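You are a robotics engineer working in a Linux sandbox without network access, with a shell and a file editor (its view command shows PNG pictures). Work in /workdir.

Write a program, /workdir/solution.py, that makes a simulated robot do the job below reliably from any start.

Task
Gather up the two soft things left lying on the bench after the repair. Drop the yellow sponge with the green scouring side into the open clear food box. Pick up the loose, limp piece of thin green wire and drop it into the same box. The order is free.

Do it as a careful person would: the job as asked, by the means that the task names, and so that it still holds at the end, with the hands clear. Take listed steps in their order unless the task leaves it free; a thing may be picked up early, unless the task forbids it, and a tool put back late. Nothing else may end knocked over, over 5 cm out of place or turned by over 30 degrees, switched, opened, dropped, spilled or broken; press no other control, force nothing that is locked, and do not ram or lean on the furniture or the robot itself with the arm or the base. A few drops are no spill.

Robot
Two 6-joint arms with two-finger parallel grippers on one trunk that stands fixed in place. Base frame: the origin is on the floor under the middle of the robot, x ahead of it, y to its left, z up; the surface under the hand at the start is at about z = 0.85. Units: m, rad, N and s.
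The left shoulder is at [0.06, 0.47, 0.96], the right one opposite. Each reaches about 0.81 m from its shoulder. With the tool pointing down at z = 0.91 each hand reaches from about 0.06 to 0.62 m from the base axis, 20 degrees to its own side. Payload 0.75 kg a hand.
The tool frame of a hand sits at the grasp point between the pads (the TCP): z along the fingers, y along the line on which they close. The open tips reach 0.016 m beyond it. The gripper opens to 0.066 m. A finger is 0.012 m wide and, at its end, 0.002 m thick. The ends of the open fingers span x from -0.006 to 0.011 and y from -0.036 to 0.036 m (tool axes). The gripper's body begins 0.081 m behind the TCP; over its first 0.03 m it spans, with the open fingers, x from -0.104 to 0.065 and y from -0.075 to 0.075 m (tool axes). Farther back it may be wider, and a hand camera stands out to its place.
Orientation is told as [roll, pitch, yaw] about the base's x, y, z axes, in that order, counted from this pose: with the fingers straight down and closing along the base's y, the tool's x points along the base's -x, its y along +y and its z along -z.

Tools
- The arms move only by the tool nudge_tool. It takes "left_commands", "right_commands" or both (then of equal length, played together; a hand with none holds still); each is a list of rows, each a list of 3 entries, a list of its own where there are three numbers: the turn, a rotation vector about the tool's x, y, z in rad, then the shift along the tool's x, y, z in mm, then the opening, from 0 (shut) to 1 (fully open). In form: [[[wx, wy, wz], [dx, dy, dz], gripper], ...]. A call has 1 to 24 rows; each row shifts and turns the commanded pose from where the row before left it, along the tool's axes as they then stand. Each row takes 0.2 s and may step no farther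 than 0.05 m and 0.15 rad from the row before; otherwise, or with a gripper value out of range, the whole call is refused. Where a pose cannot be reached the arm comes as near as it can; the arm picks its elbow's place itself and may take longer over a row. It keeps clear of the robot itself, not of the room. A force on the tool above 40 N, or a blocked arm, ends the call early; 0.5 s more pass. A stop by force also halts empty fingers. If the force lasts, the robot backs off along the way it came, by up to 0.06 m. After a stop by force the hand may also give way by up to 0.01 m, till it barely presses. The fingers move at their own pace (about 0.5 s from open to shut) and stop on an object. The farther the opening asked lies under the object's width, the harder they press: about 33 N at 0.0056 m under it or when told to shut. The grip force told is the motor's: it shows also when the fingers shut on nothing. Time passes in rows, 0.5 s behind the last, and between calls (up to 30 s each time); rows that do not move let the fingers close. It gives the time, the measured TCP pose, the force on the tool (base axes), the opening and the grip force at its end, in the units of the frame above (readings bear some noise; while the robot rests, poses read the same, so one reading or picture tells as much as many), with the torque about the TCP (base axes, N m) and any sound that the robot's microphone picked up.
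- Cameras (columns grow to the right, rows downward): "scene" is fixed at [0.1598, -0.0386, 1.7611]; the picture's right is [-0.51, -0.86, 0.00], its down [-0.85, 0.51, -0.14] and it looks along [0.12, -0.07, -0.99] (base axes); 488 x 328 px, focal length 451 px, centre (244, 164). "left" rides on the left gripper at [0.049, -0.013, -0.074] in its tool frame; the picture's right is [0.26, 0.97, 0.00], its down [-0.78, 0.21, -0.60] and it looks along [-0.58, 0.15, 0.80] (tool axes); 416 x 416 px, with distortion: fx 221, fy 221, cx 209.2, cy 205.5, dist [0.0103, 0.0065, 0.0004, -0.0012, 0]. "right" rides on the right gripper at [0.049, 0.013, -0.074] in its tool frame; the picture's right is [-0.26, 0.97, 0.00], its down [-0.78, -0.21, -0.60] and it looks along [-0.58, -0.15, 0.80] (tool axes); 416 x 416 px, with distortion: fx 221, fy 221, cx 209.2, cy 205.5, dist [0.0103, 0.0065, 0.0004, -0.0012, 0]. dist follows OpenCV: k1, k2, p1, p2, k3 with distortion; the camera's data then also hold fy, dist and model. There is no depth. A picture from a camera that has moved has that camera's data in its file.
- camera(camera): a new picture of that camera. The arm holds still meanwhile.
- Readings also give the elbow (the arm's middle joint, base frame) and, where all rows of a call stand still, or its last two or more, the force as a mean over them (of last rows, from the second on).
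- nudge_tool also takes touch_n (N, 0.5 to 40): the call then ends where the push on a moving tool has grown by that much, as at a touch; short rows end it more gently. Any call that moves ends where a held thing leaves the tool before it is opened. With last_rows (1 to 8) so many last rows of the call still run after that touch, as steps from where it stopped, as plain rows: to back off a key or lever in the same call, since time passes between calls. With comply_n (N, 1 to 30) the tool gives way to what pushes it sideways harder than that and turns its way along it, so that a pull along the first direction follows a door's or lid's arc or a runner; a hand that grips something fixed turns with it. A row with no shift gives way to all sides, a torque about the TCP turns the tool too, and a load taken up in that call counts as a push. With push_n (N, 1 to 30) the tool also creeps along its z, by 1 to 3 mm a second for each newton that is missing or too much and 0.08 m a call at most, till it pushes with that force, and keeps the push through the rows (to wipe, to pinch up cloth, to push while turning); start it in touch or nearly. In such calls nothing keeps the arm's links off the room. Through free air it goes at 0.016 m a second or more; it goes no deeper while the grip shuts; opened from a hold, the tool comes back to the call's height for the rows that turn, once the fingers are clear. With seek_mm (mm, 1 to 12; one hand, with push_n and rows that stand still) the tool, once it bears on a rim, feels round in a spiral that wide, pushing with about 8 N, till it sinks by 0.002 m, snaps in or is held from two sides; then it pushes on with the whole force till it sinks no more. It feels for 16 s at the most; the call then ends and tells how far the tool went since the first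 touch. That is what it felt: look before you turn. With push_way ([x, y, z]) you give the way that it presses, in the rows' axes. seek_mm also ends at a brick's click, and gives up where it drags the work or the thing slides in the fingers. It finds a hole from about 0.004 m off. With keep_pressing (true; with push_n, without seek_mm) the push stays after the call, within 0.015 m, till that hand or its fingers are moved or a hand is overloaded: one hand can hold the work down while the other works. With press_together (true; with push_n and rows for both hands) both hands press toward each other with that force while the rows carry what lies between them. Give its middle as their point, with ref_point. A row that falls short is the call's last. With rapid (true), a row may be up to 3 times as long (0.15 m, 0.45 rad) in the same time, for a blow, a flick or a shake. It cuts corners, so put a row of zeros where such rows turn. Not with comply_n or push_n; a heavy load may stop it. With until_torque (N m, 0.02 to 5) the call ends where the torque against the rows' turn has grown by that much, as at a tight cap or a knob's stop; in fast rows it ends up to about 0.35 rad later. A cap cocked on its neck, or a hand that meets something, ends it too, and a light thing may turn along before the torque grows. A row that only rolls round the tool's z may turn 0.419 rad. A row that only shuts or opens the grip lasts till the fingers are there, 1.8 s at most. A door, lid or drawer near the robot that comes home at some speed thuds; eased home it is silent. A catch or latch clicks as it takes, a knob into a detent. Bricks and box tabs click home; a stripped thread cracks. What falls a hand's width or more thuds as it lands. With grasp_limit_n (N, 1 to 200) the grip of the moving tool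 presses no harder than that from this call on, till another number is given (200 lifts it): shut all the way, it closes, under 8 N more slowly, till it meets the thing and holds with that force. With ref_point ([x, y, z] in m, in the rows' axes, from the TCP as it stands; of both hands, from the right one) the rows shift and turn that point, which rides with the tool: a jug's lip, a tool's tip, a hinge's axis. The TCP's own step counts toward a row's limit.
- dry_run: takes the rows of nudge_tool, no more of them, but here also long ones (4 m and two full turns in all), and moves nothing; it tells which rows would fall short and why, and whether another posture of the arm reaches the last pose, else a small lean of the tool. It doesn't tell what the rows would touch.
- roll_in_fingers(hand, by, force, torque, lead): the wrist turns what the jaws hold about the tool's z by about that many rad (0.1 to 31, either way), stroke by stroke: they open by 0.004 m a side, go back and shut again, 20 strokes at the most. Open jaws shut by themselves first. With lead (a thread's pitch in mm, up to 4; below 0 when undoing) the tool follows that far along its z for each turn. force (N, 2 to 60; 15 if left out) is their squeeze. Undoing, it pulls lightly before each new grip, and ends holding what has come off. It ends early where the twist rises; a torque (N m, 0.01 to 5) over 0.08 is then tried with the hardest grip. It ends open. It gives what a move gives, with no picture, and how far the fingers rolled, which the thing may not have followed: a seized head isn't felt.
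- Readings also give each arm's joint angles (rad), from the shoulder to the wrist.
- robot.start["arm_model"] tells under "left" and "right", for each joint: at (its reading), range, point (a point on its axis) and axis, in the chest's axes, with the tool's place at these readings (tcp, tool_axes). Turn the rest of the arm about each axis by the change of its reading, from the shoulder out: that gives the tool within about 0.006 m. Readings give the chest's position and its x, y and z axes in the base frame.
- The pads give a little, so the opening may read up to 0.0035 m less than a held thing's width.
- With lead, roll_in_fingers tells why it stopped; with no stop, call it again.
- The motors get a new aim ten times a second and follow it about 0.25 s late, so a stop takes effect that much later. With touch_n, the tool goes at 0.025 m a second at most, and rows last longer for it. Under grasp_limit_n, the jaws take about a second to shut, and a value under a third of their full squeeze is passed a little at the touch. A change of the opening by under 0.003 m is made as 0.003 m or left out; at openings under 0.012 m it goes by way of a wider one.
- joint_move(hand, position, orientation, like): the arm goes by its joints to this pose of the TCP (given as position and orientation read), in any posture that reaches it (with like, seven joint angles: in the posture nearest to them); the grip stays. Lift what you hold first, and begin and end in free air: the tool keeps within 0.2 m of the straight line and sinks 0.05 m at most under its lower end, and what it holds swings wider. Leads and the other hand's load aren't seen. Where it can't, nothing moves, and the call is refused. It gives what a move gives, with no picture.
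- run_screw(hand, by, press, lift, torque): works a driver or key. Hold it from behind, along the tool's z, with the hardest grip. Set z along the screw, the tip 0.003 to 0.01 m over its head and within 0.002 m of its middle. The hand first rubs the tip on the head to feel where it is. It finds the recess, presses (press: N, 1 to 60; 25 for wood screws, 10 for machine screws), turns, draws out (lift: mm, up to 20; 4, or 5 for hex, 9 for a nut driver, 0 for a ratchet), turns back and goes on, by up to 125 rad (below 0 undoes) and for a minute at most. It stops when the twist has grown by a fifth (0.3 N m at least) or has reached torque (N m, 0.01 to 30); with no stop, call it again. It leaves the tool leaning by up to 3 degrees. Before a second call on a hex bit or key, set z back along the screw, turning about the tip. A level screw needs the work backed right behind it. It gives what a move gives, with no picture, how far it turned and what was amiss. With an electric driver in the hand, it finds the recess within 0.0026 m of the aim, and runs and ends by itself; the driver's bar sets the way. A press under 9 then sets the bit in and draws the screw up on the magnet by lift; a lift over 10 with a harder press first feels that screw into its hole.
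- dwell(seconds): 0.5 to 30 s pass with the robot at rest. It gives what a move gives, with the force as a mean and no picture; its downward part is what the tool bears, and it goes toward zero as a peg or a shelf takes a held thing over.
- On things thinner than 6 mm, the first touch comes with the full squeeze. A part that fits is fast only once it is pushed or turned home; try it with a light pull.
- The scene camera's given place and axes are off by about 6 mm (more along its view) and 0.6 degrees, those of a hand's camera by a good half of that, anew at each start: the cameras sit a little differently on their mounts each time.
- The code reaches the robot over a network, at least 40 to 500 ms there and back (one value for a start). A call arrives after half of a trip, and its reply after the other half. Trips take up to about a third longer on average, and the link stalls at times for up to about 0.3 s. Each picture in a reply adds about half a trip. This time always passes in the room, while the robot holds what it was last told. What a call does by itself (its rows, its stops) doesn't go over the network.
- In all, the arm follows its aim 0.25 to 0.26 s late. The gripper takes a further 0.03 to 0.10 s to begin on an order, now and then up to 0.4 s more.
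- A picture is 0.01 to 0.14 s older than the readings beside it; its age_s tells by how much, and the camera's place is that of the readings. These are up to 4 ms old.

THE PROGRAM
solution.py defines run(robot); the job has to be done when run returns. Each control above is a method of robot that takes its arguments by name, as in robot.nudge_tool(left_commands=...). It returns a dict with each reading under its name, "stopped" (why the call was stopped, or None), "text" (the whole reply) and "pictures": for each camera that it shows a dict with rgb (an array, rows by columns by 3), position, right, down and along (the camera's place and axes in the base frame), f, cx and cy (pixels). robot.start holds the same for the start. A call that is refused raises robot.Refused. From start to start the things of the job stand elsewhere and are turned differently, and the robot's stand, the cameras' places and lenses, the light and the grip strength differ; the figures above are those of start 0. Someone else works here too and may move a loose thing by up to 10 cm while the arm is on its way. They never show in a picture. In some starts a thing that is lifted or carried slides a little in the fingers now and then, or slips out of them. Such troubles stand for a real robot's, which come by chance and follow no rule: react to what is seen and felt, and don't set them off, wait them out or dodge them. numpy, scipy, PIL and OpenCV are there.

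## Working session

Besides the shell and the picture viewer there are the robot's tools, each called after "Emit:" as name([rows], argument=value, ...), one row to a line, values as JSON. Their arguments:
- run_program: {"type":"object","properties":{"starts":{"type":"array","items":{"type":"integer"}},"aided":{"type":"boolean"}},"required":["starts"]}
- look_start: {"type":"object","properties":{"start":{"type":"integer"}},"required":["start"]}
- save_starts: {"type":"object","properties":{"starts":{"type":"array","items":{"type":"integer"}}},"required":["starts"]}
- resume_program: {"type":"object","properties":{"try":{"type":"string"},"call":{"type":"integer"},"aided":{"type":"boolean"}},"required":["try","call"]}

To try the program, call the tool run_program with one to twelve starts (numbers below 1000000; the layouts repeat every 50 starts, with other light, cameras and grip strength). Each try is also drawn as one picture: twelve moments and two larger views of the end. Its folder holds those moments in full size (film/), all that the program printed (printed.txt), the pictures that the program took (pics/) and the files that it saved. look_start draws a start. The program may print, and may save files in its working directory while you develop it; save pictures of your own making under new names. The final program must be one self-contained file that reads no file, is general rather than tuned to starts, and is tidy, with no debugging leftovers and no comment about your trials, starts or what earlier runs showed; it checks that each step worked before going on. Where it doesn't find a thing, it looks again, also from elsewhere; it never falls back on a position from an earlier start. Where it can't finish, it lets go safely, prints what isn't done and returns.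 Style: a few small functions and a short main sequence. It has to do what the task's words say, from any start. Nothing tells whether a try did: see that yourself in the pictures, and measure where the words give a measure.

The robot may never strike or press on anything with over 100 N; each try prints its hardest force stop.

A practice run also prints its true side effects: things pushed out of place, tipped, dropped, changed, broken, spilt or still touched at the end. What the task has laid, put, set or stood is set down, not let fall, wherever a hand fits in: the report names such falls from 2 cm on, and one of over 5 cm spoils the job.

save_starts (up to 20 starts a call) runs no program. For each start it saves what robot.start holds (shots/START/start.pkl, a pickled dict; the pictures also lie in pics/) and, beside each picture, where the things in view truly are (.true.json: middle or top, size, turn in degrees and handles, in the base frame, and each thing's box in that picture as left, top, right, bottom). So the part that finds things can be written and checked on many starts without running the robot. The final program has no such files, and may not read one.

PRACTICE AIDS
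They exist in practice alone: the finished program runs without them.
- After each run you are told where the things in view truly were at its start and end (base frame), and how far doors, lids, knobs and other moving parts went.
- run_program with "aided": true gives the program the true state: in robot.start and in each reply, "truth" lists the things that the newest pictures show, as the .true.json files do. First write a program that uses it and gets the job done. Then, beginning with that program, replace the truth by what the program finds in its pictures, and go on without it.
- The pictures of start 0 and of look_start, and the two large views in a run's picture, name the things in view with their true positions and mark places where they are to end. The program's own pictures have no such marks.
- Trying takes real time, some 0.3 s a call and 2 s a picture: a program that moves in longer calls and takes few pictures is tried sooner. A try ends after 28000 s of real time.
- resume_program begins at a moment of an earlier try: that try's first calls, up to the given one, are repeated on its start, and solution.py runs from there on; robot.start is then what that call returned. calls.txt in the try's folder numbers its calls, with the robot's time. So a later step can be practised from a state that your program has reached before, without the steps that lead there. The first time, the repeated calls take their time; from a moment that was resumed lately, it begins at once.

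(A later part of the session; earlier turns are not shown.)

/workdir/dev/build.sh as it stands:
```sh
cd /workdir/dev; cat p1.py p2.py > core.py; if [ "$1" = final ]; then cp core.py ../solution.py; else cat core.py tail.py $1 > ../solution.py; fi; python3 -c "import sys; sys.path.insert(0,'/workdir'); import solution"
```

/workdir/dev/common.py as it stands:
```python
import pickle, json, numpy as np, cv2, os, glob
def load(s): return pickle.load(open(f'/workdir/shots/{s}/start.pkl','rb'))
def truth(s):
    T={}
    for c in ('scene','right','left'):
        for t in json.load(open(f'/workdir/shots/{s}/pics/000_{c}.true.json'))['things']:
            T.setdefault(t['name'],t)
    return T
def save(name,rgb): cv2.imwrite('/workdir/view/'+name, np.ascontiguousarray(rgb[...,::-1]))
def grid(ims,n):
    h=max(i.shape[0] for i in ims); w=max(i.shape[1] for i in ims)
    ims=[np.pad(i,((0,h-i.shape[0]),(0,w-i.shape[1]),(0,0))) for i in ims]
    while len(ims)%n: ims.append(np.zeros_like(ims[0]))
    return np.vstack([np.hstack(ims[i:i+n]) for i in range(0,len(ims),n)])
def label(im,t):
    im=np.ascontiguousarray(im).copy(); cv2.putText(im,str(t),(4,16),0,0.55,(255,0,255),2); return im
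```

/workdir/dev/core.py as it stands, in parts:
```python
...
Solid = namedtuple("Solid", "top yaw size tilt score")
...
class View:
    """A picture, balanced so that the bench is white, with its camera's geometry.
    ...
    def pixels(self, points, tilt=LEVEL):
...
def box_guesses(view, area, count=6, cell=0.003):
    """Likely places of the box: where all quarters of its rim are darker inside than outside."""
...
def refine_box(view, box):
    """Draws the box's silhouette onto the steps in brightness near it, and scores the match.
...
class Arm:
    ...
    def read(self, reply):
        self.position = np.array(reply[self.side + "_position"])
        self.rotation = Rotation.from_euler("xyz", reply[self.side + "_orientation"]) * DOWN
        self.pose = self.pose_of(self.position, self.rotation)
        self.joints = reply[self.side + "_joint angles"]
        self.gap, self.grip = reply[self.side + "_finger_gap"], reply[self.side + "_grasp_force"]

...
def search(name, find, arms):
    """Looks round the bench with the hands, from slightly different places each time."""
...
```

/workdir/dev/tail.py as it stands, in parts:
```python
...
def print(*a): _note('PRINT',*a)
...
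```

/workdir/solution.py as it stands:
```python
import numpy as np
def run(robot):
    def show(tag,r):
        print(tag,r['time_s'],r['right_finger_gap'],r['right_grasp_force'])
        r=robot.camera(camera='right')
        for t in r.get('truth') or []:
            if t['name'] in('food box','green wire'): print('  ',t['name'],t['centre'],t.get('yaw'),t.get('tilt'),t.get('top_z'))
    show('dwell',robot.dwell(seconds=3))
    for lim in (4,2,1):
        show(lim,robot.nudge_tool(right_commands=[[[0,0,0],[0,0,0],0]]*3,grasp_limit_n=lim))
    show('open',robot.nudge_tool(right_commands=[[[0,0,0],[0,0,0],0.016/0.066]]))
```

Emit:
resume_program(try="053_start7025", call=27, aided=true)

```text
start 7025: the program ran to its end; ended at 49 s after 10 calls; force stops 0; side effects: none; picture: runs/059_start7025/film.png
truly, at the start (base frame, m): sponge middle [0.392, -0.321, 0.866]; food box middle [0.514, 0.012, 0.88], turned -179.0 degrees; green wire middle [0.563, -0.168, 0.851]
truly, at the end (base frame, m): sponge middle [0.392, -0.321, 0.866]; food box middle [0.514, 0.012, 0.88], turned -179.0 degrees; green wire middle [0.514, 0.024, 0.855]; M3 by 10 screw middle [0.613, 0.014, 0.852], turned 40.0 degrees; M3 by 8 screw middle [0.626, 0.032, 0.852], turned -70.0 degrees; front left wheel middle [0.737, -0.102, 0.88], turned to -0.0 degrees (shut 0.0, open 360.0); suspension arm middle [0.764, -0.079, 0.874], turned to -0.0 degrees (shut 0.0, open 7.0); suspension arm middle [0.805, -0.029, 0.874], turned to -0.0 degrees (shut 0.0, open 7.0); M3 by 12 screw middle [0.705, 0.249, 0.852], turned -15.0 degrees; steering knuckle middle [0.818, -0.003, 0.881], turned to 0.0 degrees (shut 0.0, open 16.0); M3 by 8 screw middle [0.686, 0.278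, 0.852], turned 70.0 degrees; front right wheel middle [0.823, 0.002, 0.88], turned to 0.0 degrees (shut 0.0, open 360.0); pickup wheel middle [0.793, 0.156, 0.878], turned to -0.0 degrees (shut 0.0, open 360.0); rally car chassis middle [0.853, -0.11, 0.911], turned -39.0 degrees; battery pack middle [0.873, -0.085, 0.871], turned 141.0 degrees; pickup wheel middle [0.889, 0.03, 0.878], turned to -0.0 degrees (shut 0.0, open 360.0)
truly, parts that move: front left wheel turns from 0 (shut) to 360 (open) degrees: -0 at the start, -0 to -0 on the way, -0 at the end; suspension arm turns from 0 (shut) to 7 (open) degrees: -0 at the start, -0 to -0 on the way, -0 at the end; suspension arm turns from 0 (shut) to 7 (open) degrees: -0 at the start, -0 to -0 on the way, -0 at the end; steering knuckle turns from 0 (shut) to 16 (open) degrees: 0 at the start, 0 to 0 on the way, 0 at the end; front right wheel turns from 0 (shut) to 360 (open) degrees: 0 at the start, 0 to 0 on the way, 0 at the end; pickup wheel turns from 0 (shut) to 360 (open) degrees: -0 at the start, -0 to -0 on the way, -0 at the end; pickup wheel turns from 0 (shut) to 360 (open) degrees: -0 at the start, -0 to -0 on the way, -0 at the end
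dwell 43.3 0.0007 21.8
   food box [0.514, 0.012, 0.88] -179.0 0 None
   green wire [0.51, 0.02, 0.891] None None 0.919
4 44.8 0.0007 21.4
   food box [0.514, 0.012, 0.88] -179.0 0 None
   green wire [0.51, 0.019, 0.891] None None 0.918
2 46.3 0.0007 21.7
   food box [0.514, 0.012, 0.88] -179.0 0 None
   green wire [0.509, 0.019, 0.89] None None 0.917
1 47.8 0.0007 22.1
   food box [0.514, 0.012, 0.88] -179.0 0 None
   green wire [0.509, 0.019, 0.89] None None 0.917
open 49.1 0.0156 0.1
   food box [0.514, 0.012, 0.88] -179.0 0 None
   green wire [0.514, 0.024, 0.855] None None 0.856
```

```bash
cd /workdir; python3 - <<'E'
import glob,re,numpy as np
rows=[]
for f in sorted(glob.glob('runs/*/notes.txt')):
    k=int(f.split('/')[1][:3])
    if k<36: continue
    L=open(f).read().split('\n'); last=''; w=None; pin=None
    for i,l in enumerate(L):
        if 'set_opening<pick_wire' in l:
            m=re.search(r'gap (\S+) (\S+)',l); pin=(float(m.group(1)),float(m.group(2)))
            rows.append((k,)+pin)
R=np.array(rows)
for k in np.unique(R[:,0]):
    r=R[R[:,0]==k]; print(int(k),len(r),'gap',np.round(np.percentile(r[:,1]*1000,[0,50,100]),1),'F',np.round(np.percentile(r[:,2],[0,25,50,75,100]),1))
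E
ls dev; grep -l "0.0005\|0.001" dev/x*.py; for f in dev/x[1-7].py; do echo == $f; head -c 900 $f; done
```

```text
36 60 gap [0.  0.  0.7] F [18.7 24.6 27.  28.6 32.1]
38 120 gap [ 0.   4.3 10. ] F [ 0.   0.5  1.3  3.8 30.2]
39 21 gap [0.  0.6 1.2] F [10.9 14.4 18.7 22.7 27.1]
40 17 gap [0.  0.9 1.4] F [10.2 15.2 16.4 17.5 25.7]
41 15 gap [0.  0.4 1.2] F [10.5 12.8 16.  18.5 24.8]
42 16 gap [0.  0.7 1.7] F [ 8.5 14.4 15.6 18.8 21. ]
43 14 gap [0.  0.8 1.7] F [ 6.4 14.  17.4 18.7 24.1]
44 15 gap [0.  0.8 1.7] F [ 7.6 15.1 17.3 20.2 26.5]
45 12 gap [0.  0.8 1.4] F [ 8.1 14.  16.8 19.2 24. ]
48 16 gap [0.  0.7 1.4] F [10.7 14.5 17.8 20.6 23.4]
51 18 gap [0.  0.6 1.4] F [10.  16.6 18.4 20.4 25.7]
54 2 gap [0.4 0.6 0.9] F [18.8 19.5 20.2 20.8 21.5]
a7.py
boxset.pkl
build.sh
bx.py
chk.py
cl.py
common.py
core.py
cover.py
cover2.py
crop.py
ct.pkl
ct.py
ct2.pkl
ct2.py
dbg.py
dbg3138.py
e1.py
e2.py
e3.py
e4.py
e5.py
e6.py
e7.py
e8.py
edge.py
f1.py
faint.py
fin.py
fs.pkl
fs.py
geo.py
jumps.py
motion.py
ov.py
p1.py
p1_044.py
p1_047.py
p1_old.py
p2.py
p2_040.py
p2_043.py
p2_044.py
p2_047.py
p2_old.py
pics.py
pinch.py
pinch2.py
pinch3.py
piv.py
rel.py
rng.py
seq.py
solution_047.py
solution_052.py
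solution_053.py
stats_x.py
stick.py
stick2.py
summ.py
t1.py
t10.py
t11.py
t12.py
t2.py
t3.py
t4.py
t5.py
t6.py
t7.py
t8.py
t9.py
tail.py
thr.py
wp.py
wr.py
x1.py
x2.py
x3.py
x4.py
x5.py
x6.py
x7.py
x8.py
xh.py
zp.pkl
zp.py
zs.py
dev/x2.py
dev/x4.py
dev/x7.py
== dev/x1.py
def _run(robot):
    arm,_=_arms(robot); out=[]
    spot=np.r_[0.42,-0.42,BENCH]; yaw=0.2; arm.opening=0.03
    def free(name):
        arm.look(); ok=_wire()[0][2]<0.858; out.append(name+('=FREE' if ok else '')); return ok
    def land(roll=0,pitch=0,push=3):
        R=turn(yaw)*Rotation.from_euler('xy',[roll,pitch])*DOWN
        low=R.apply(np.array([[x,y*arm.opening/2,0.016] for x in(-0.005,0.009) for y in(-1,1)]))[:,2].min()
        arm.go(arm.pose_of(spot+(0.06-low)*UP,R)); arm.close_in(spot+(0.012-low)*UP,(0,0,0),within=0.02)
        arm.go(arm.aim,rest=8,push_n=push)
    def up():
        arm.aim=np.r_[arm.pose[:3]-0.008*UP,arm.aim[3:]]; arm.rise(BENCH+0.11)
    def drag(dx,dy):
        d=arm.rotation.inv().apply(turn(yaw).apply([dx,dy,0]))
        arm.play([[[0,0,0],list(d*125),arm.opening/OPEN]]*8,push_n=5,push_way=list(arm.rotation.inv().apply(-UP)))
    def seq():
        arm.== dev/x2.py
VARIANTS={'C':(0,200),'D':(0.0014,3),'F':(0,3)}
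ORDER='CDF'*18
def _run(robot):
    arms=[Arm(robot,'right'),Arm(robot,'left')]; clear_away(arms)
    scene=look_from_above(robot); box,wire=find_box(scene),find_wire(scene); out=[]
    home=wire_grasp(wire,box); arm=min(arms,key=lambda a:a.distance(home[0]))
    f=lambda:f"{arm.gap*1000:.1f}/{arm.grip:.1f}"
    def unload(): arm.aim=np.r_[arm.pose[:3]-0.008*UP,arm.aim[3:]]
    arm.look_at(*home,0.14); errs=0
    for k,v in enumerate(ORDER):
        cmd,limit=VARIANTS[v]; g=''
        try:
            wire=see_wire(arm.look()); point,heading=wire_grasp(wire,box); arm.opening=0.016
            arm.go(arm.reach(point+0.045*UP,heading,FINGER_TIP,near=arm.pose[3])[0])
            for c in (0.012,0.012):
                wire=see_wire(arm.look(),point); point,_=stretch_of(wire,np.argmin(norm(wire-point)))
                arm.close_in(point+c*UP,F== dev/x3.py
def _run(robot):
    r=robot.r; Z=[0,0,0]; out=[]; t=[0]
    def f(x):
        s=f"{x['right_finger_gap']*1000:.1f}/{x['right_grasp_force']:.0f}({x['time_s']-t[0]:.1f})"; t[0]=x['time_s']; return s
    def row(o,n=1,**k): return f(r.nudge_tool(right_commands=[[Z,Z,o/66]]*n,**k))
    for o,k in [(1.4,{}),(1.4,{}),(1.4,dict(push_n=3)),(1.4,dict(push_n=3)),(1.7,{}),(1.7,{}),(2.0,{}),(0,{}),(0,dict(grasp_limit_n=3)),(0,dict(grasp_limit_n=3)),(0,dict(grasp_limit_n=6)),(1.4,dict(grasp_limit_n=3)),(1.4,dict(grasp_limit_n=3))]:
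        row(13,2,grasp_limit_n=200)
        s=[f'{o} {k}:',row(o,1,**k),'|']+[f(r.dwell(seconds=0.5)) for _ in range(4)]+['|']+[row(o) for _ in range(3)]+['|',row(o,8)]
        out.append(' '.join(s))
    open('res.txt','w').write('\n'.join(out)+'\n')
== dev/x4.py

_straddle=straddle; _ST=[]; _CI=[]; _close_in=Arm.close_in
def _ci(self,point,offset,tilt=LEVEL,within=0.001):
    _close_in(self,point,offset,tilt,within)
    z=[(882-1000*self.place([[x,y,.016] for x in(-.006,.011)],tilt)[:,2].min()) for y in(-.033,.033)]
    _CI.append((max(z),min(z),_TR['sponge'][2]))
Arm.close_in=_ci
def straddle(arm,sponge,side,depth):
    _CI.clear(); o=_straddle(arm,sponge,side,depth)
    _ST.append(f"({_CI[0][0]:.0f},{_CI[0][1]:.0f}>{_CI[1][0]:.0f},{_CI[1][1]:.0f}>{_CI[2][0]:.0f},{_CI[2][1]:.0f} t{(_CI[1][2]-.882)*1000:.0f},{(_CI[2][2]-.882)*1000:.0f})"); return o
def _run(robot):
    arms=[Arm(robot,'right'),Arm(robot,'left')]; clear_away(arms); rs=np.random.RandomState(3)
    scene=look_from_above(robot); box,sponge=find_box(scene),find_sponge(scene); out=[]; home=np.r_[sponge.top[:2],BENCH]
    mid=free_spot(scene,box,arms); arm=arms[0]
    f=lambda:f"{arm.g== dev/x5.py
VARIANTS={'N':{},'C':dict(grasp_limit_n=200),'G':dict(grasp_limit_n=10)}
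ORDER='N'*20
_LIM=[{}]
def _wob(self,*openings):
    self.go(self.aim, rest=8, push_n=3)
    for opening in openings:
        self.set_opening(opening, rest=5, push_n=3, **_LIM[0])
    _G.append(f"{self.gap*1000:.1f}/{self.grip:.0f}")
    self.aim = np.r_[self.pose[:3] - 0.008 * UP, self.aim[3:]]
_G=[]
Arm.work_on_bench=_wob
def _run(robot):
    arms=[Arm(robot,'right'),Arm(robot,'left')]; clear_away(arms); arm=arms[0]
    scene=look_from_above(robot); box,wire=find_box(scene),find_wire(scene); out=[]
    home,heading=wire_grasp(wire,box); errs=0
    try:
      for k,v in enumerate(ORDER):
        _LIM[0]=VARIANTS[v]; _G[:]=[]; i=robot.n
        try:
            if k: wire=np.r_[_wire()[0][:2],BENCH]+np.outer(np.linspace(-.004,.004,5),[np.cos(arm.pose[3]),np.sin(arm.pose[3]),0])
            held=pick_wire(arm,wire,b== dev/x6.py
class _Stop(Exception): pass
def _wob(self,*o): raise _Stop
Arm.work_on_bench=_wob
def _run(robot):
    arms=[Arm(robot,'right'),Arm(robot,'left')]; clear_away(arms); arm=arms[0]; r=robot.r; Z=[0,0,0]; out=[]; t=[0]
    def f(x):
        s=f"{x['right_finger_gap']*1000:.1f}/{x['right_grasp_force']:.0f}({x['time_s']-t[0]:.1f})"; t[0]=x['time_s']; return s
    def row(o,n=1,**k): return f(r.nudge_tool(right_commands=[[Z,Z,o/66]]*n,**k))
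    for k in ({},{},dict(grasp_limit_n=200),dict(grasp_limit_n=200),{}):
        row(66); out.append(f'air {k} '+row(0,**k))
    row(66)
    scene=look_from_above(robot); box,wire=find_box(scene),find_wire(scene)
    try: pick_wire(arm,wire,box)
    except _Stop: pass
    arm.go(arm.aim,rest=8,push_n=3); out.append(f'z {arm.position[2]:.4f}')
    arm.go(np.r_[arm.pose[:3]-0.006*UP,arm.aim[3:]]) if False else None
    def test(name,*steps):
        row(14,2,== dev/x7.py
VARIANTS={'P':(0.0014,{}),'Q':(0,dict(grasp_limit_n=7))}
ORDER='PQPQP'*4
_LIM=[{}]
def _wob(self,*openings):
    self.go(self.aim, rest=8, push_n=3, grasp_limit_n=200)
    if len(openings)==1:
        self.set_opening(0.005, rest=5, push_n=3); _G.append(f"{self.gap*1000:.1f}/{self.grip:.0f}")
        self.set_opening(_LIM[0][0], **_LIM[0][1])
    else:
      for opening in openings:
        self.set_opening(opening, rest=5, push_n=3)
    _G.append(f"{self.gap*1000:.1f}/{self.grip:.1f}")
    self.aim = np.r_[self.pose[:3] - 0.008 * UP, self.aim[3:]]
Arm.holds=lambda s:s.opening<0.01
def colour_at_tips(arm,w=0): return np.array([_wire()[0][2]>0.89])
_G=[]
Arm.work_on_bench=_wob
def _run(robot):
    arms=[Arm(robot,'right'),Arm(robot,'left')]; clear_away(arms); arm=arms[0]
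    scene=look_from_above(robot); box,wire=find_box(scene),find_wire(scene); out=[]
    home,heading=wire_grasp(wire,bo
```

```bash
cd /workdir/dev; sh build.sh final; cmp ../solution.py solution_053.py && echo same
```

```text
same
```

Emit:
run_program(starts=[8000,8001,8002,8003,8004,8005,8006,8007,8008,8009,8010,8011])

```text
start 8000: the program ran to its end; ended at 106 s after 79 calls; force stops 0; side effects: none; picture: runs/060_start8000/film.png
truly, at the start (base frame, m): sponge middle [0.412, -0.216, 0.866]; food box middle [0.344, -0.074, 0.88], turned -15.0 degrees; green wire middle [0.513, -0.168, 0.851]; front left wheel middle [0.687, -0.102, 0.88], turned to -0.0 degrees (shut 0.0, open 360.0)
truly, at the end (base frame, m): sponge middle [0.347, -0.075, 0.871]; food box middle [0.344, -0.074, 0.88], turned -15.0 degrees; throttle slider middle [0.587, -0.542, 0.892], slid to -0.0 (shut 0.0, open 0.04); transmitter power switch middle [0.595, -0.588, 0.892], slid to 0.0 (shut 0.0, open 0.012); steering wheel middle [0.607, -0.65, 0.894], turned to 45.0 degrees (shut 0.0, open 90.0)
truly, parts that move: front left wheel turns from 0 (shut) to 360 (open) degrees: -0 at the start, -0 to -0 on the way, -0 at the end; steering wheel turns from 0 (shut) to 90 (open) degrees: 45 at the start, 45 to 45 on the way, 45 at the end; suspension arm turns from 0 (shut) to 7 (open) degrees: -0 at the start, -0 to -0 on the way, -0 at the end; servo lead turns from 0 (shut) to 50 (open) degrees: -0 at the start, -0 to -0 on the way, -0 at the end; servo lead turns from 0 (shut) to 50 (open) degrees: -0 at the start, -0 to -0 on the way, -0 at the end; servo lead turns from 0 (shut) to 50 (open) degrees: 0 at the start, 0 to 0 on the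 way, 0 at the end; suspension arm turns from 0 (shut) to 7 (open) degrees: -0 at the start, -0 to -0 on the way, -0 at the end; servo lead turns from 0 (shut) to 50 (open) degrees: -0 at the start, -0 to -0 on the way, -0 at the end

start 8001: the program ran to its end; ended at 103 s after 73 calls; force stops 0; side effects: none; picture: runs/060_start8001/film.png
truly, at the start (base frame, m): sponge middle [0.394, -0.33, 0.866]; food box middle [0.381, -0.017, 0.88], turned 140.0 degrees; green wire middle [0.513, -0.218, 0.851]
truly, at the end (base frame, m): sponge middle [0.39, -0.017, 0.871]; food box middle [0.386, -0.015, 0.88], turned 141.0 degrees; throttle slider middle [0.587, -0.592, 0.892], slid to -0.0 (shut 0.0, open 0.04); transmitter power switch middle [0.595, -0.638, 0.892], slid to 0.0 (shut 0.0, open 0.012); steering wheel middle [0.607, -0.7, 0.894], turned to 45.0 degrees (shut 0.0, open 90.0)
truly, parts that move: transmitter power switch slides from 0 (shut) to 12 (open) mm: 0 at the start, 0 to 0 on the way, 0 at the end; steering wheel turns from 0 (shut) to 90 (open) degrees: 45 at the start, 45 to 45 on the way, 45 at the end; front left wheel turns from 0 (shut) to 360 (open) degrees: -0 at the start, -0 to -0 on the way, -0 at the end; suspension arm turns from 0 (shut) to 7 (open) degrees: -0 at the start, -0 to -0 on the way, -0 at the end; suspension arm turns from 0 (shut) to 7 (open) degrees: -0 at the start, -0 to -0 on the way, -0 at the end; steering knuckle turns from 0 (shut) to 16 (open) degrees: 0 at the start, 0 to 0 on the way, 0 at the end; pickup wheel turns from 0 (shut) to 360 (open) degrees: -0 at the start, -0 to -0 on the way, -0 at the end; servo lead turns from 0 (shut) to 50 (open) degrees: -0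 at the start, -0 to -0 on the way, -0 at the end

start 8002: the program ran to its end; ended at 114 s after 72 calls; force stops 0; side effects: none; picture: runs/060_start8002/film.png
truly, at the start (base frame, m): sponge middle [0.357, -0.137, 0.866]; food box middle [0.471, 0.025, 0.88], turned 52.0 degrees; green wire middle [0.563, -0.118, 0.851]
truly, at the end (base frame, m): sponge middle [0.475, 0.033, 0.872]; food box middle [0.471, 0.025, 0.88], turned 51.0 degrees
truly, parts that move: front left wheel turns from 0 (shut) to 360 (open) degrees: -0 at the start, -0 to -0 on the way, -0 at the end; suspension arm turns from 0 (shut) to 7 (open) degrees: -0 at the start, -0 to -0 on the way, -0 at the end; servo lead turns from 0 (shut) to 50 (open) degrees: -0 at the start, -0 to -0 on the way, -0 at the end; servo lead turns from 0 (shut) to 50 (open) degrees: 0 at the start, 0 to 0 on the way, 0 at the end; steering knuckle turns from 0 (shut) to 16 (open) degrees: 0 at the start, 0 to 0 on the way, 0 at the end; front right wheel turns from 0 (shut) to 360 (open) degrees: 0 at the start, 0 to 0 on the way, 0 at the end; pickup wheel turns from 0 (shut) to 360 (open) degrees: -0 at the start, -0 to -0 on the way, -0 at the end; suspension arm turns from 0 (shut) to 7 (open) degrees: -0 at the start, -0 to -0 on the way, -0 at the end

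start 8003: the program ran to its end; ended at 103 s after 81 calls; force stops 0; side effects: none; picture: runs/060_start8003/film.png
truly, at the start (base frame, m): sponge middle [0.478, -0.358, 0.866]; food box middle [0.436, -0.038, 0.88], turned 5.0 degrees; green wire middle [0.513, -0.168, 0.851]; front left wheel middle [0.687, -0.102, 0.88], turned to -0.0 degrees (shut 0.0, open 360.0)
truly, at the end (base frame, m): sponge middle [0.437, -0.039, 0.872]; food box middle [0.436, -0.038, 0.88], turned 5.0 degrees; throttle slider middle [0.587, -0.542, 0.892], slid to -0.0 (shut 0.0, open 0.04); transmitter power switch middle [0.595, -0.588, 0.892], slid to 0.0 (shut 0.0, open 0.012); steering wheel middle [0.607, -0.65, 0.894], turned to 45.0 degrees (shut 0.0, open 90.0)
truly, parts that move: front left wheel turns from 0 (shut) to 360 (open) degrees: -0 at the start, -0 to -0 on the way, -0 at the end; transmitter power switch slides from 0 (shut) to 12 (open) mm: 0 at the start, 0 to 0 on the way, 0 at the end; steering wheel turns from 0 (shut) to 90 (open) degrees: 45 at the start, 45 to 45 on the way, 45 at the end; suspension arm turns from 0 (shut) to 7 (open) degrees: -0 at the start, -0 to -0 on the way, -0 at the end; servo lead turns from 0 (shut) to 50 (open) degrees: -0 at the start, -0 to -0 on the way, -0 at the end; servo lead turns from 0 (shut) to 50 (open) degrees: 0 at the start, 0 to 0 on the way, 0 at the end; servo lead turns from 0 (shut) to 50 (open) degrees: -0 at the start, -0 to -0 on the way, -0 at the end; suspension arm turns from 0 (shut) to 7 (open) degrees: -0 at the start, -0 to -0 on the way, -0 at the end

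start 8004: the program ran to its end; ended at 229 s after 171 calls; force stops 0; side effects: none; picture: runs/060_start8004/film.png
truly, at the start (base frame, m): sponge middle [0.326, -0.251, 0.866]; food box middle [0.46, 0.059, 0.88], turned 150.0 degrees; green wire middle [0.513, -0.068, 0.851]
truly, at the end (base frame, m): sponge middle [0.459, 0.059, 0.873]; food box middle [0.46, 0.059, 0.88], turned 150.0 degrees; transmitter power switch middle [0.595, -0.488, 0.892], slid to 0.0 (shut 0.0, open 0.012); throttle slider middle [0.587, -0.442, 0.892], slid to -0.0 (shut 0.0, open 0.04); steering wheel middle [0.607, -0.55, 0.894], turned to 45.0 degrees (shut 0.0, open 90.0); marker cone middle [0.565, -0.725, 0.871], turned -67.0 degrees; marker cone middle [0.605, -0.655, 0.871], turned -90.0 degrees
truly, parts that move: throttle slider slides from 0 (shut) to 40 (open) mm: -0 at the start, -0 to -0 on the way, -0 at the end; steering wheel turns from 0 (shut) to 90 (open) degrees: 45 at the start, 45 to 45 on the way, 45 at the end; front left wheel turns from 0 (shut) to 360 (open) degrees: -0 at the start, -0 to -0 on the way, -0 at the end; servo lead turns from 0 (shut) to 50 (open) degrees: -0 at the start, -0 to -0 on the way, -0 at the end; servo lead turns from 0 (shut) to 50 (open) degrees: 0 at the start, 0 to 0 on the way, 0 at the end; suspension arm turns from 0 (shut) to 7 (open) degrees: -0 at the start, -0 to -0 on the way, -0 at the end; rear left wheel turns from 0 (shut) to 360 (open) degrees: -0 at the start, -0 to -0 on the way, -0 at the end; motor fan turns from 0 (shut) to 360 (open) degrees: -0 at the start, -0 to -0 on the way, -0 at the end

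start 8005: the program ran to its end; ended at 114 s after 81 calls; force stops 0; side effects: none; picture: runs/060_start8005/film.png
truly, at the start (base frame, m): sponge middle [0.426, -0.361, 0.866]; food box middle [0.385, -0.027, 0.88], turned -146.0 degrees; green wire middle [0.513, -0.218, 0.851]; front left wheel middle [0.687, -0.152, 0.88], turned to -0.0 degrees (shut 0.0, open 360.0)
truly, at the end (base frame, m): sponge middle [0.388, -0.028, 0.872]; food box middle [0.385, -0.027, 0.88], turned -146.0 degrees; throttle slider middle [0.587, -0.592, 0.892], slid to -0.0 (shut 0.0, open 0.04); used cable tie middle [0.581, 0.563, 0.852], turned -70.0 degrees; transmitter power switch middle [0.595, -0.638, 0.892], slid to 0.0 (shut 0.0, open 0.012); spare shock absorber middle [0.605, 0.637, 0.856], turned -78.0 degrees; steering wheel middle [0.607, -0.7, 0.894], turned to 45.0 degrees (shut 0.0, open 90.0)
truly, parts that move: front left wheel turns from 0 (shut) to 360 (open) degrees: -0 at the start, -0 to -0 on the way, -0 at the end; suspension arm turns from 0 (shut) to 7 (open) degrees: -0 at the start, -0 to -0 on the way, -0 at the end; servo lead turns from 0 (shut) to 50 (open) degrees: -0 at the start, -0 to -0 on the way, -0 at the end; servo lead turns from 0 (shut) to 50 (open) degrees: 0 at the start, 0 to 0 on the way, 0 at the end; steering knuckle turns from 0 (shut) to 16 (open) degrees: 0 at the start, 0 to 0 on the way, 0 at the end; front right wheel turns from 0 (shut) to 360 (open) degrees: 0 at the start, 0 to 0 on the way, 0 at the end; pickup wheel turns from 0 (shut) to 360 (open) degrees: -0 at the start, -0 to -0 on the way, -0 at the end; servo lead turns from 0 (shut) to 50 (open) degrees: -0 at the start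, -0 to -0 on the way, -0 at the end

start 8006: the program ran to its end; ended at 176 s after 126 calls; force stops 0; side effects: none; picture: runs/060_start8006/film.png
truly, at the start (base frame, m): sponge middle [0.486, -0.276, 0.866]; food box middle [0.427, 0.036, 0.88], turned -153.0 degrees; green wire middle [0.563, -0.168, 0.851]
truly, at the end (base frame, m): sponge middle [0.429, 0.037, 0.872]; food box middle [0.427, 0.036, 0.88], turned -153.0 degrees; green wire middle [0.419, 0.041, 0.855]; throttle slider middle [0.637, -0.542, 0.892], slid to -0.0 (shut 0.0, open 0.04)
truly, parts that move: front left wheel turns from 0 (shut) to 360 (open) degrees: -0 at the start, -0 to -0 on the way, -0 at the end; suspension arm turns from 0 (shut) to 7 (open) degrees: -0 at the start, -0 to -0 on the way, -0 at the end; suspension arm turns from 0 (shut) to 7 (open) degrees: -0 at the start, -0 to -0 on the way, -0 at the end; servo lead turns from 0 (shut) to 50 (open) degrees: -0 at the start, -0 to -0 on the way, 0 at the end; steering knuckle turns from 0 (shut) to 16 (open) degrees: 0 at the start, 0 to 0 on the way, 0 at the end; motor fan turns from 0 (shut) to 360 (open) degrees: -0 at the start, -0 to -0 on the way, -0 at the end; rear left wheel turns from 0 (shut) to 360 (open) degrees: -0 at the start, -0 to -0 on the way, -0 at the end; front right wheel turns from 0 (shut) to 360 (open) degrees: 0 at the start, 0 to 0 on the way, 0 at the end
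Starting over: the box is not where it was

start 8007: the program ran to its end; ended at 96 s after 72 calls; force stops 0; side effects: none; picture: runs/060_start8007/film.png
truly, at the start (base frame, m): sponge middle [0.471, -0.352, 0.866]; food box middle [0.443, -0.02, 0.88], turned 74.0 degrees; green wire middle [0.563, -0.218, 0.851]
truly, at the end (base frame, m): sponge middle [0.446, -0.011, 0.872]; food box middle [0.443, -0.02, 0.88], turned 74.0 degrees; throttle slider middle [0.637, -0.592, 0.892], slid to -0.0 (shut 0.0, open 0.04)
truly, parts that move: front left wheel turns from 0 (shut) to 360 (open) degrees: -0 at the start, -0 to -0 on the way, -0 at the end; suspension arm turns from 0 (shut) to 7 (open) degrees: -0 at the start, -0 to -0 on the way, -0 at the end; servo lead turns from 0 (shut) to 50 (open) degrees: -0 at the start, -0 to -0 on the way, 0 at the end; steering knuckle turns from 0 (shut) to 16 (open) degrees: 0 at the start, 0 to 0 on the way, 0 at the end; front right wheel turns from 0 (shut) to 360 (open) degrees: 0 at the start, 0 to 0 on the way, 0 at the end; pickup wheel turns from 0 (shut) to 360 (open) degrees: -0 at the start, -0 to -0 on the way, -0 at the end; battery strap turns from 180 (shut) to 0 (open) degrees: -0 at the start, -0 to -0 on the way, -0 at the end; battery lead turns from 0 (shut) to 30 (open) degrees: -0 at the start, -0 to -0 on the way, -0 at the end

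start 8008: the program ran to its end; ended at 106 s after 74 calls; force stops 0; side effects: none; picture: runs/060_start8008/film.png
truly, at the start (base frame, m): sponge middle [0.402, -0.213, 0.866]; food box middle [0.373, 0.035, 0.88], turned 124.0 degrees; green wire middle [0.513, -0.118, 0.851]
truly, at the end (base frame, m): sponge middle [0.368, 0.041, 0.872]; food box middle [0.373, 0.035, 0.88], turned 124.0 degrees; throttle slider middle [0.587, -0.492, 0.892], slid to -0.0 (shut 0.0, open 0.04); transmitter power switch middle [0.595, -0.538, 0.892], slid to 0.0 (shut 0.0, open 0.012); steering wheel middle [0.607, -0.6, 0.894], turned to 45.0 degrees (shut 0.0, open 90.0)
truly, parts that move: steering wheel turns from 0 (shut) to 90 (open) degrees: 45 at the start, 45 to 45 on the way, 45 at the end; front left wheel turns from 0 (shut) to 360 (open) degrees: -0 at the start, -0 to -0 on the way, -0 at the end; suspension arm turns from 0 (shut) to 7 (open) degrees: -0 at the start, -0 to -0 on the way, -0 at the end; servo lead turns from 0 (shut) to 50 (open) degrees: -0 at the start, -0 to -0 on the way, -0 at the end; servo lead turns from 0 (shut) to 50 (open) degrees: 0 at the start, 0 to 0 on the way, 0 at the end; servo lead turns from 0 (shut) to 50 (open) degrees: -0 at the start, -0 to -0 on the way, -0 at the end; steering knuckle turns from 0 (shut) to 16 (open) degrees: 0 at the start, 0 to 0 on the way, 0 at the end; front right wheel turns from 0 (shut) to 360 (open) degrees: 0 at the start, 0 to 0 on the way, 0 at the end

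start 8009: the program ran to its end; ended at 157 s after 131 calls; force stops 0; side effects: none; picture: runs/060_start8009/film.png
truly, at the start (base frame, m): sponge middle [0.421, -0.337, 0.866]; food box middle [0.381, 0.115, 0.88], turned -81.0 degrees; green wire middle [0.563, -0.118, 0.851]; throttle slider middle [0.637, -0.492, 0.892], slid to -0.0 (shut 0.0, open 0.04); transmitter power switch middle [0.645, -0.538, 0.892], slid to 0.0 (shut 0.0, open 0.012)
truly, at the end (base frame, m): sponge middle [0.414, 0.167, 0.878]; food box middle [0.413, 0.171, 0.88], turned -80.0 degrees; green wire middle [0.391, 0.173, 0.86]
truly, parts that move: throttle slider slides from 0 (shut) to 40 (open) mm: -0 at the start, -0 to -0 on the way, -0 at the end; transmitter power switch slides from 0 (shut) to 12 (open) mm: 0 at the start, 0 to 0 on the way, 0 at the end; front left wheel turns from 0 (shut) to 360 (open) degrees: -0 at the start, -0 to -0 on the way, -0 at the end; servo lead turns from 0 (shut) to 50 (open) degrees: -0 at the start, -0 to -0 on the way, -0 at the end; servo lead turns from 0 (shut) to 50 (open) degrees: 0 at the start, 0 to 0 on the way, 0 at the end; suspension arm turns from 0 (shut) to 7 (open) degrees: -0 at the start, -0 to -0 on the way, -0 at the end; servo lead turns from 0 (shut) to 50 (open) degrees: -0 at the start, -0 to -0 on the way, -0 at the end; motor fan turns from 0 (shut) to 360 (open) degrees: -0 at the start, -0 to -0 on the way, -0 at the end

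start 8010: the program ran to its end; ended at 96 s after 72 calls; force stops 0; side effects: none; picture: runs/060_start8010/film.png
truly, at the start (base frame, m): sponge middle [0.368, -0.311, 0.866]; food box middle [0.375, 0.056, 0.88], turned 32.0 degrees; green wire middle [0.513, -0.118, 0.851]
truly, at the end (base frame, m): sponge middle [0.382, 0.061, 0.872]; food box middle [0.375, 0.056, 0.88], turned 32.0 degrees; throttle slider middle [0.587, -0.492, 0.892], slid to -0.0 (shut 0.0, open 0.04); transmitter power switch middle [0.595, -0.538, 0.892], slid to 0.0 (shut 0.0, open 0.012); steering wheel middle [0.607, -0.6, 0.894], turned to 45.0 degrees (shut 0.0, open 90.0)
truly, parts that move: front left wheel turns from 0 (shut) to 360 (open) degrees: -0 at the start, -0 to -0 on the way, -0 at the end; suspension arm turns from 0 (shut) to 7 (open) degrees: -0 at the start, -0 to -0 on the way, -0 at the end; servo lead turns from 0 (shut) to 50 (open) degrees: -0 at the start, -0 to -0 on the way, -0 at the end; suspension arm turns from 0 (shut) to 7 (open) degrees: -0 at the start, -0 to -0 on the way, -0 at the end; steering knuckle turns from 0 (shut) to 16 (open) degrees: 0 at the start, 0 to 0 on the way, 0 at the end; front right wheel turns from 0 (shut) to 360 (open) degrees: 0 at the start, 0 to 0 on the way, 0 at the end; motor fan turns from 0 (shut) to 360 (open) degrees: -0 at the start, -0 to -0 on the way, -0 at the end; rear left wheel turns from 0 (shut) to 360 (open) degrees: -0 at the start, -0 to -0 on the way, -0 at the end

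start 8011: the program ran to its end; ended at 110 s after 77 calls; force stops 0; side effects: none; picture: runs/060_start8011/film.png
truly, at the start (base frame, m): sponge middle [0.498, -0.34, 0.866]; food box middle [0.381, -0.115, 0.88], turned -89.0 degrees; green wire middle [0.513, -0.218, 0.851]
truly, at the end (base frame, m): sponge middle [0.378, -0.109, 0.872]; food box middle [0.379, -0.116, 0.88], turned -89.0 degrees; throttle slider middle [0.587, -0.592, 0.892], slid to -0.0 (shut 0.0, open 0.04); transmitter power switch middle [0.595, -0.638, 0.892], slid to 0.0 (shut 0.0, open 0.012); steering wheel middle [0.607, -0.7, 0.894], turned to 45.0 degrees (shut 0.0, open 90.0)
truly, parts that move: front left wheel turns from 0 (shut) to 360 (open) degrees: -0 at the start, -0 to -0 on the way, -0 at the end; suspension arm turns from 0 (shut) to 7 (open) degrees: -0 at the start, -0 to -0 on the way, -0 at the end; servo lead turns from 0 (shut) to 50 (open) degrees: -0 at the start, -0 to -0 on the way, -0 at the end; suspension arm turns from 0 (shut) to 7 (open) degrees: -0 at the start, -0 to -0 on the way, -0 at the end; steering knuckle turns from 0 (shut) to 16 (open) degrees: 0 at the start, 0 to 0 on the way, 0 at the end; front right wheel turns from 0 (shut) to 360 (open) degrees: 0 at the start, 0 to 0 on the way, 0 at the end; motor fan turns from 0 (shut) to 360 (open) degrees: -0 at the start, -0 to -0 on the way, -0 at the end; rear left wheel turns from 0 (shut) to 360 (open) degrees: -0 at the start, -0 to -0 on the way, -0 at the end
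```

```bash
cd /workdir/dev; python3 chk.py 060
```

```text
060_start8000 7 scene pics 
060_start8001 5 scene pics 
060_start8002 5 scene pics 
060_start8003 9 scene pics 
060_start8004 9 scene pics 
060_start8005 7 scene pics 
060_start8006 8 scene pics the box is not where it was
060_start8007 5 scene pics 
060_start8008 5 scene pics 
060_start8009 9 scene pics 
060_start8010 5 scene pics 
060_start8011 5 scene pics 
```

View /workdir/view/a.png

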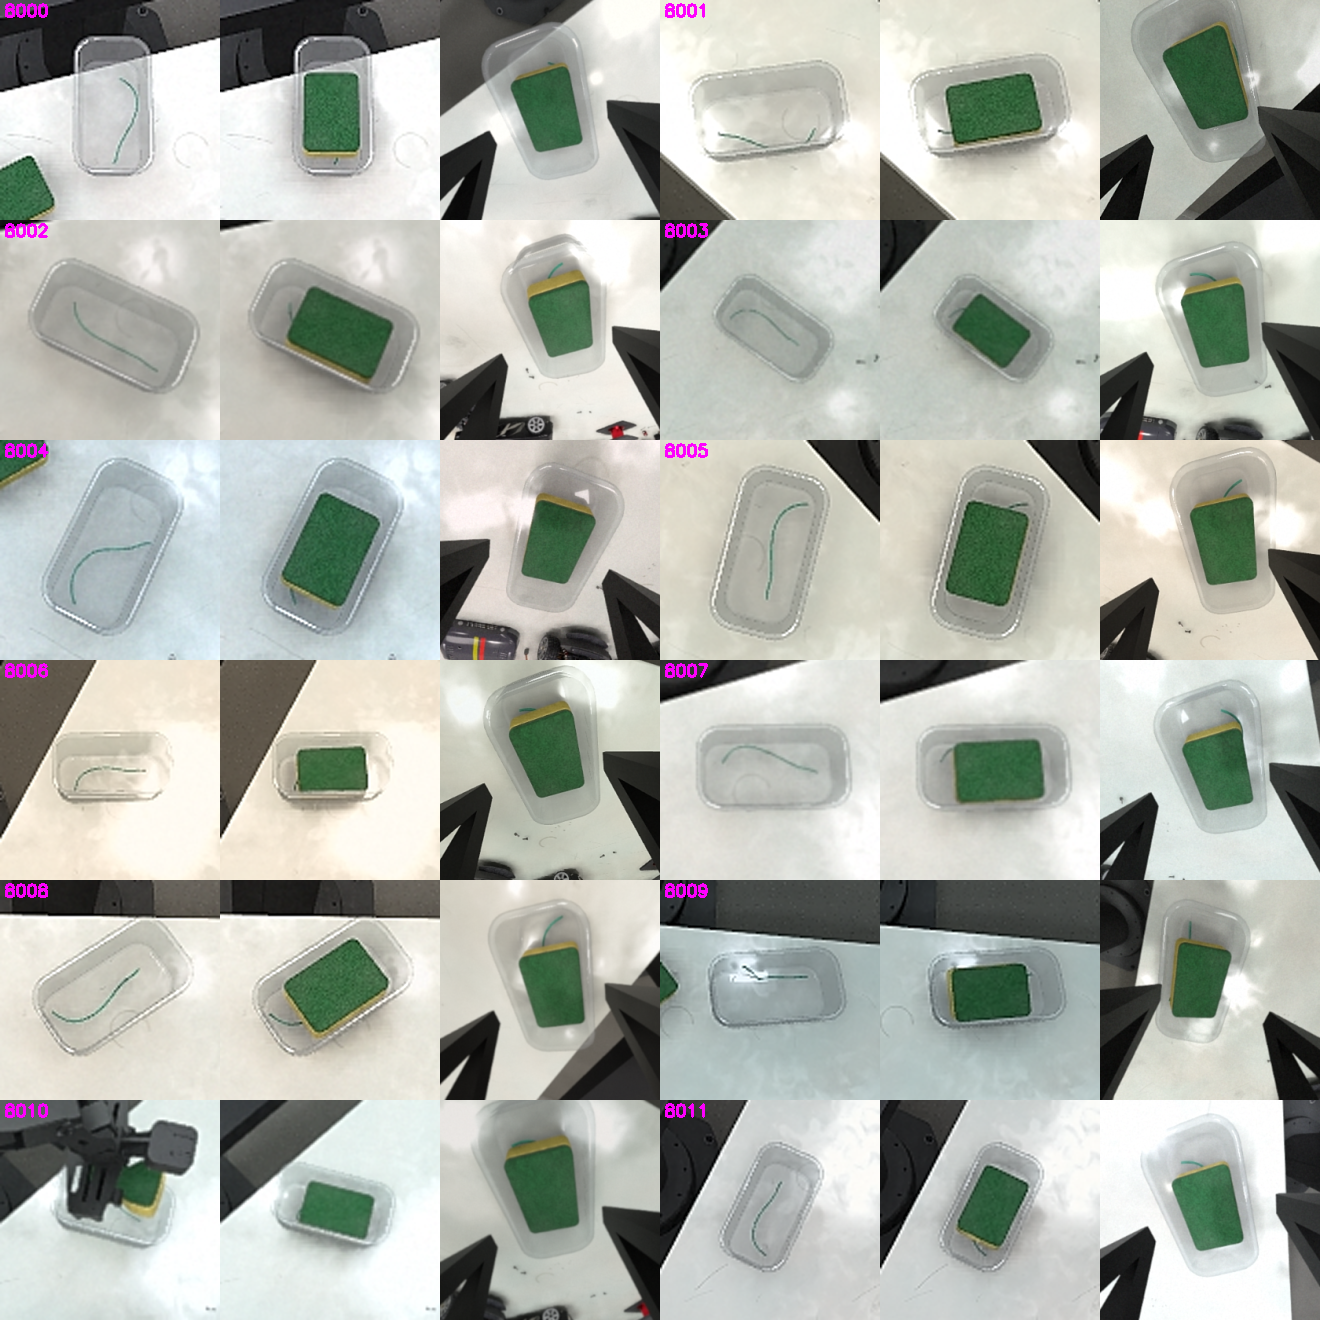

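```bash
cd /workdir/dev; cat seq.py; python3 seq.py 0.42 060_start8006 060_start8009
```

```text
import sys; from common import *
k=float(sys.argv[1]); ims=[]
for run in sys.argv[2:]:
    d=f'/workdir/runs/{run}'; P=[p for p in sorted(glob.glob(d+'/pics/*.png')) if '/000_' not in p]
    for p in P:
        im=cv2.imread(p)[...,::-1]; s=k*416/im.shape[1]
        ims.append(label(cv2.resize(im,None,fx=s,fy=s,interpolation=cv2.INTER_AREA),run[-2:]+' '+os.path.basename(p)[:5]))
save('a.png',grid(ims,int(1700/416/k)))
```

View /workdir/view/a.png

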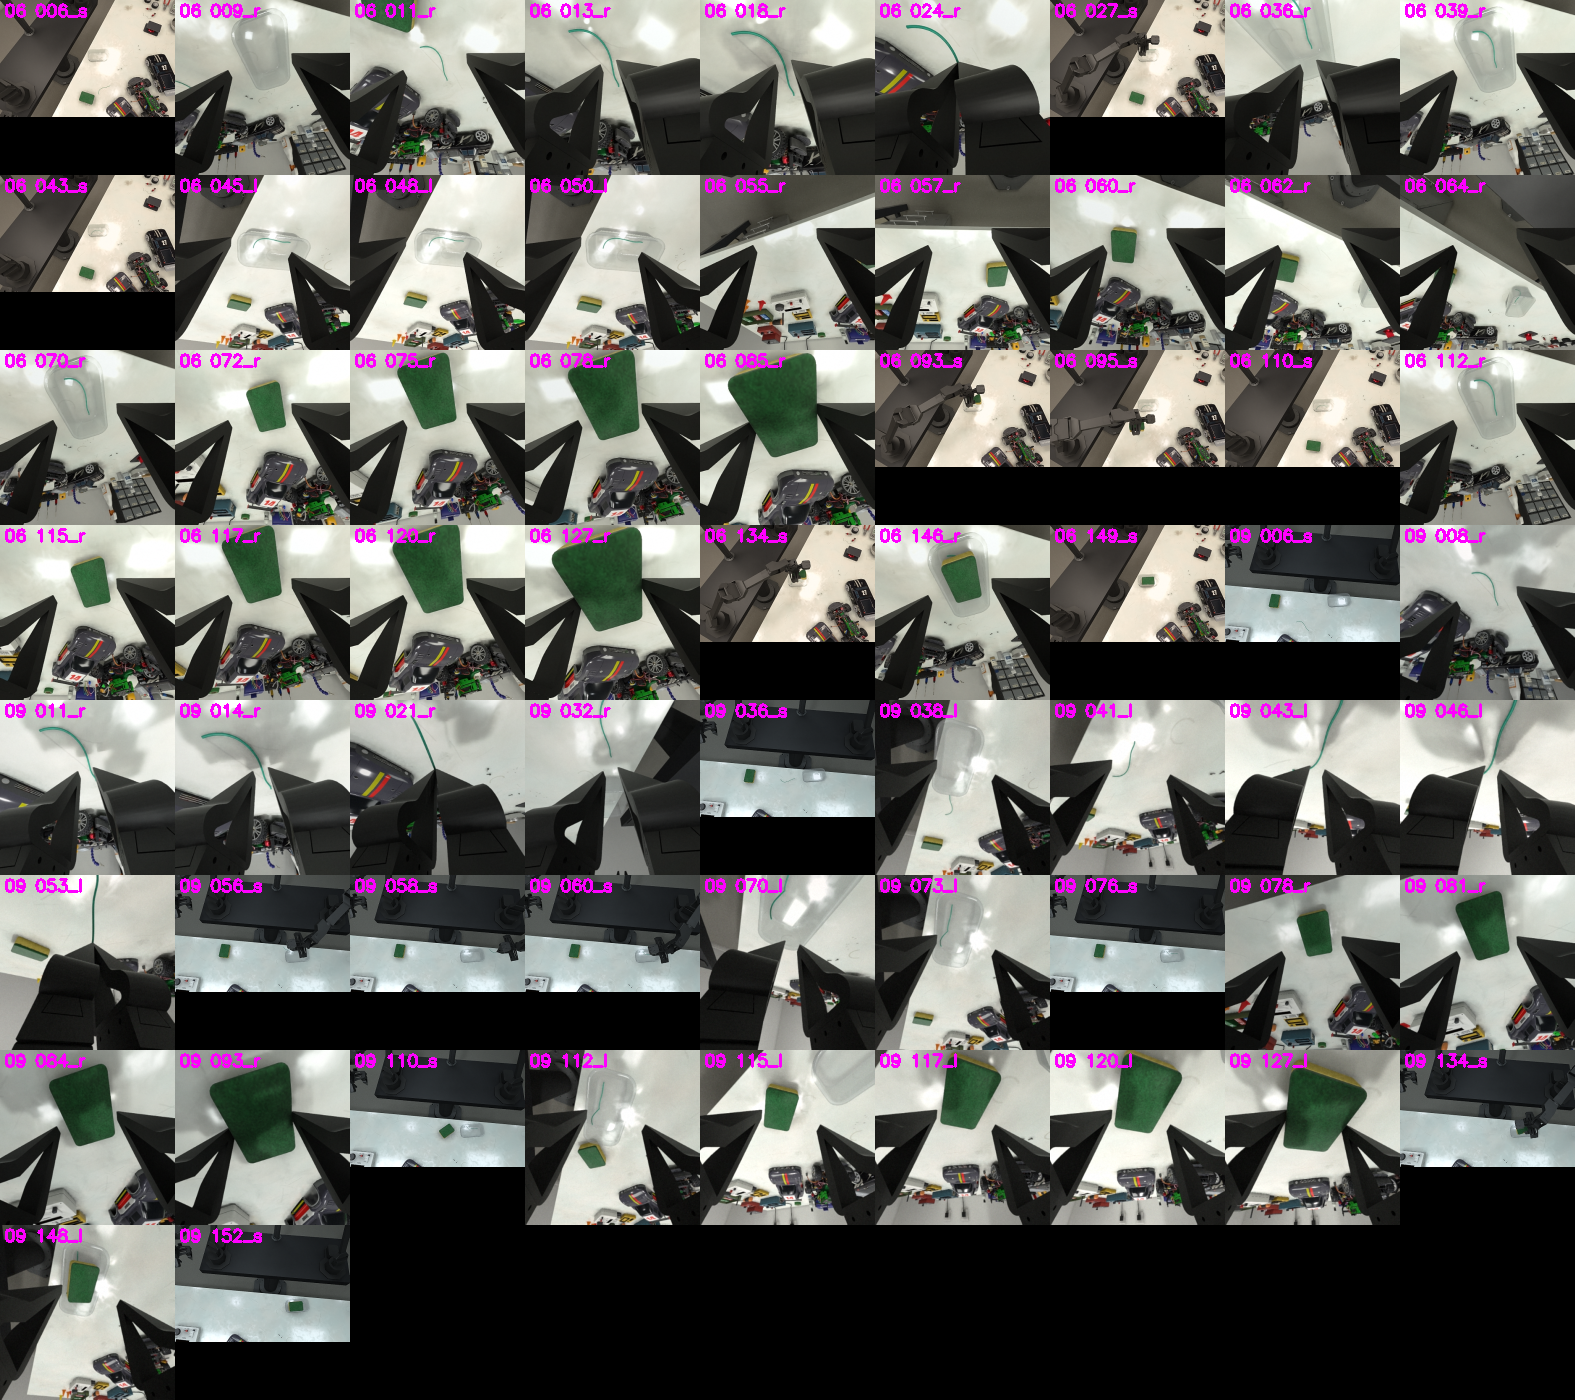

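```bash
cd /workdir/dev; cat > f2.py <<'E'
from common import *
import core as S
def pic(p):
    j=json.load(open(p[:-4]+'.json')); j['rgb']=cv2.imread(p)[...,::-1]; return j
f=lambda b:f"({b.top[0]*1000:.0f},{b.top[1]*1000:.0f},{np.degrees(b.yaw)%180:.0f}) {b.score:.2f}"
d='/workdir/runs/060_start8006/pics/'
true=S.Solid(np.array([.427,.036,.91]),np.radians(27),S.BOX_SIZE,S.LEVEL,0)
ims=[]
for p in sorted(glob.glob(d+'*scene.png'))[1:]:
    v=S.View(pic(p))
    print(os.path.basename(p),'true->',f(S.refine_box(v,true)),'| guesses',' ; '.join(f(S.refine_box(v,g)) for g in S.box_guesses(v,S.WORK_AREA)[:4]))
    c=np.round(v.pixels(true.top[None])[0]).astype(int)
    ims.append(label(cv2.resize(pic(p)['rgb'][c[1]-50:c[1]+50,c[0]-50:c[0]+50],None,fx=3,fy=3,interpolation=cv2.INTER_CUBIC),os.path.basename(p)[:3]))
save('a.png',grid(ims,4))
E
python3 f2.py
```

```text
006_scene.png true-> (424,35,27) 0.85 | guesses (384,55,100) 0.13 ; (378,-361,90) 0.00 ; (378,-385,90) 0.00 ; (393,-355,90) 0.00
027_scene.png true-> (423,34,26) 0.64 | guesses (423,34,26) 0.64 ; (393,-355,90) 0.00 ; (682,-245,74) -0.08 ; (393,-136,90) 0.00
043_scene.png true-> (424,35,27) 0.86 | guesses (380,52,111) 0.26 ; (393,-355,90) 0.00 ; (391,111,83) -0.03 ; (375,-364,90) 0.00
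093_scene.png true-> (424,35,27) 0.56 | guesses (424,34,27) 0.56 ; (694,-255,57) 0.08 ; (439,82,115) 0.18 ; (375,-391,85) 0.00
095_scene.png true-> (424,35,27) 0.83 | guesses (385,55,102) 0.11 ; (682,-245,74) -0.07 ; (389,111,85) -0.09 ; (399,61,116) 0.22
110_scene.png true-> (424,35,27) 0.86 | guesses (385,55,102) 0.20 ; (381,-361,90) 0.00 ; (516,-257,21) 0.07 ; (424,35,27) 0.86
134_scene.png true-> (424,35,27) 0.51 | guesses (424,35,27) 0.51 ; (704,-243,62) -0.08 ; (424,35,27) 0.51 ; (375,-388,85) 0.00
149_scene.png true-> (424,35,27) 0.76 | guesses (417,17,28) -0.08 ; (431,26,42) 0.31 ; (394,48,97) 0.25 ; (694,-254,57) 0.05
```

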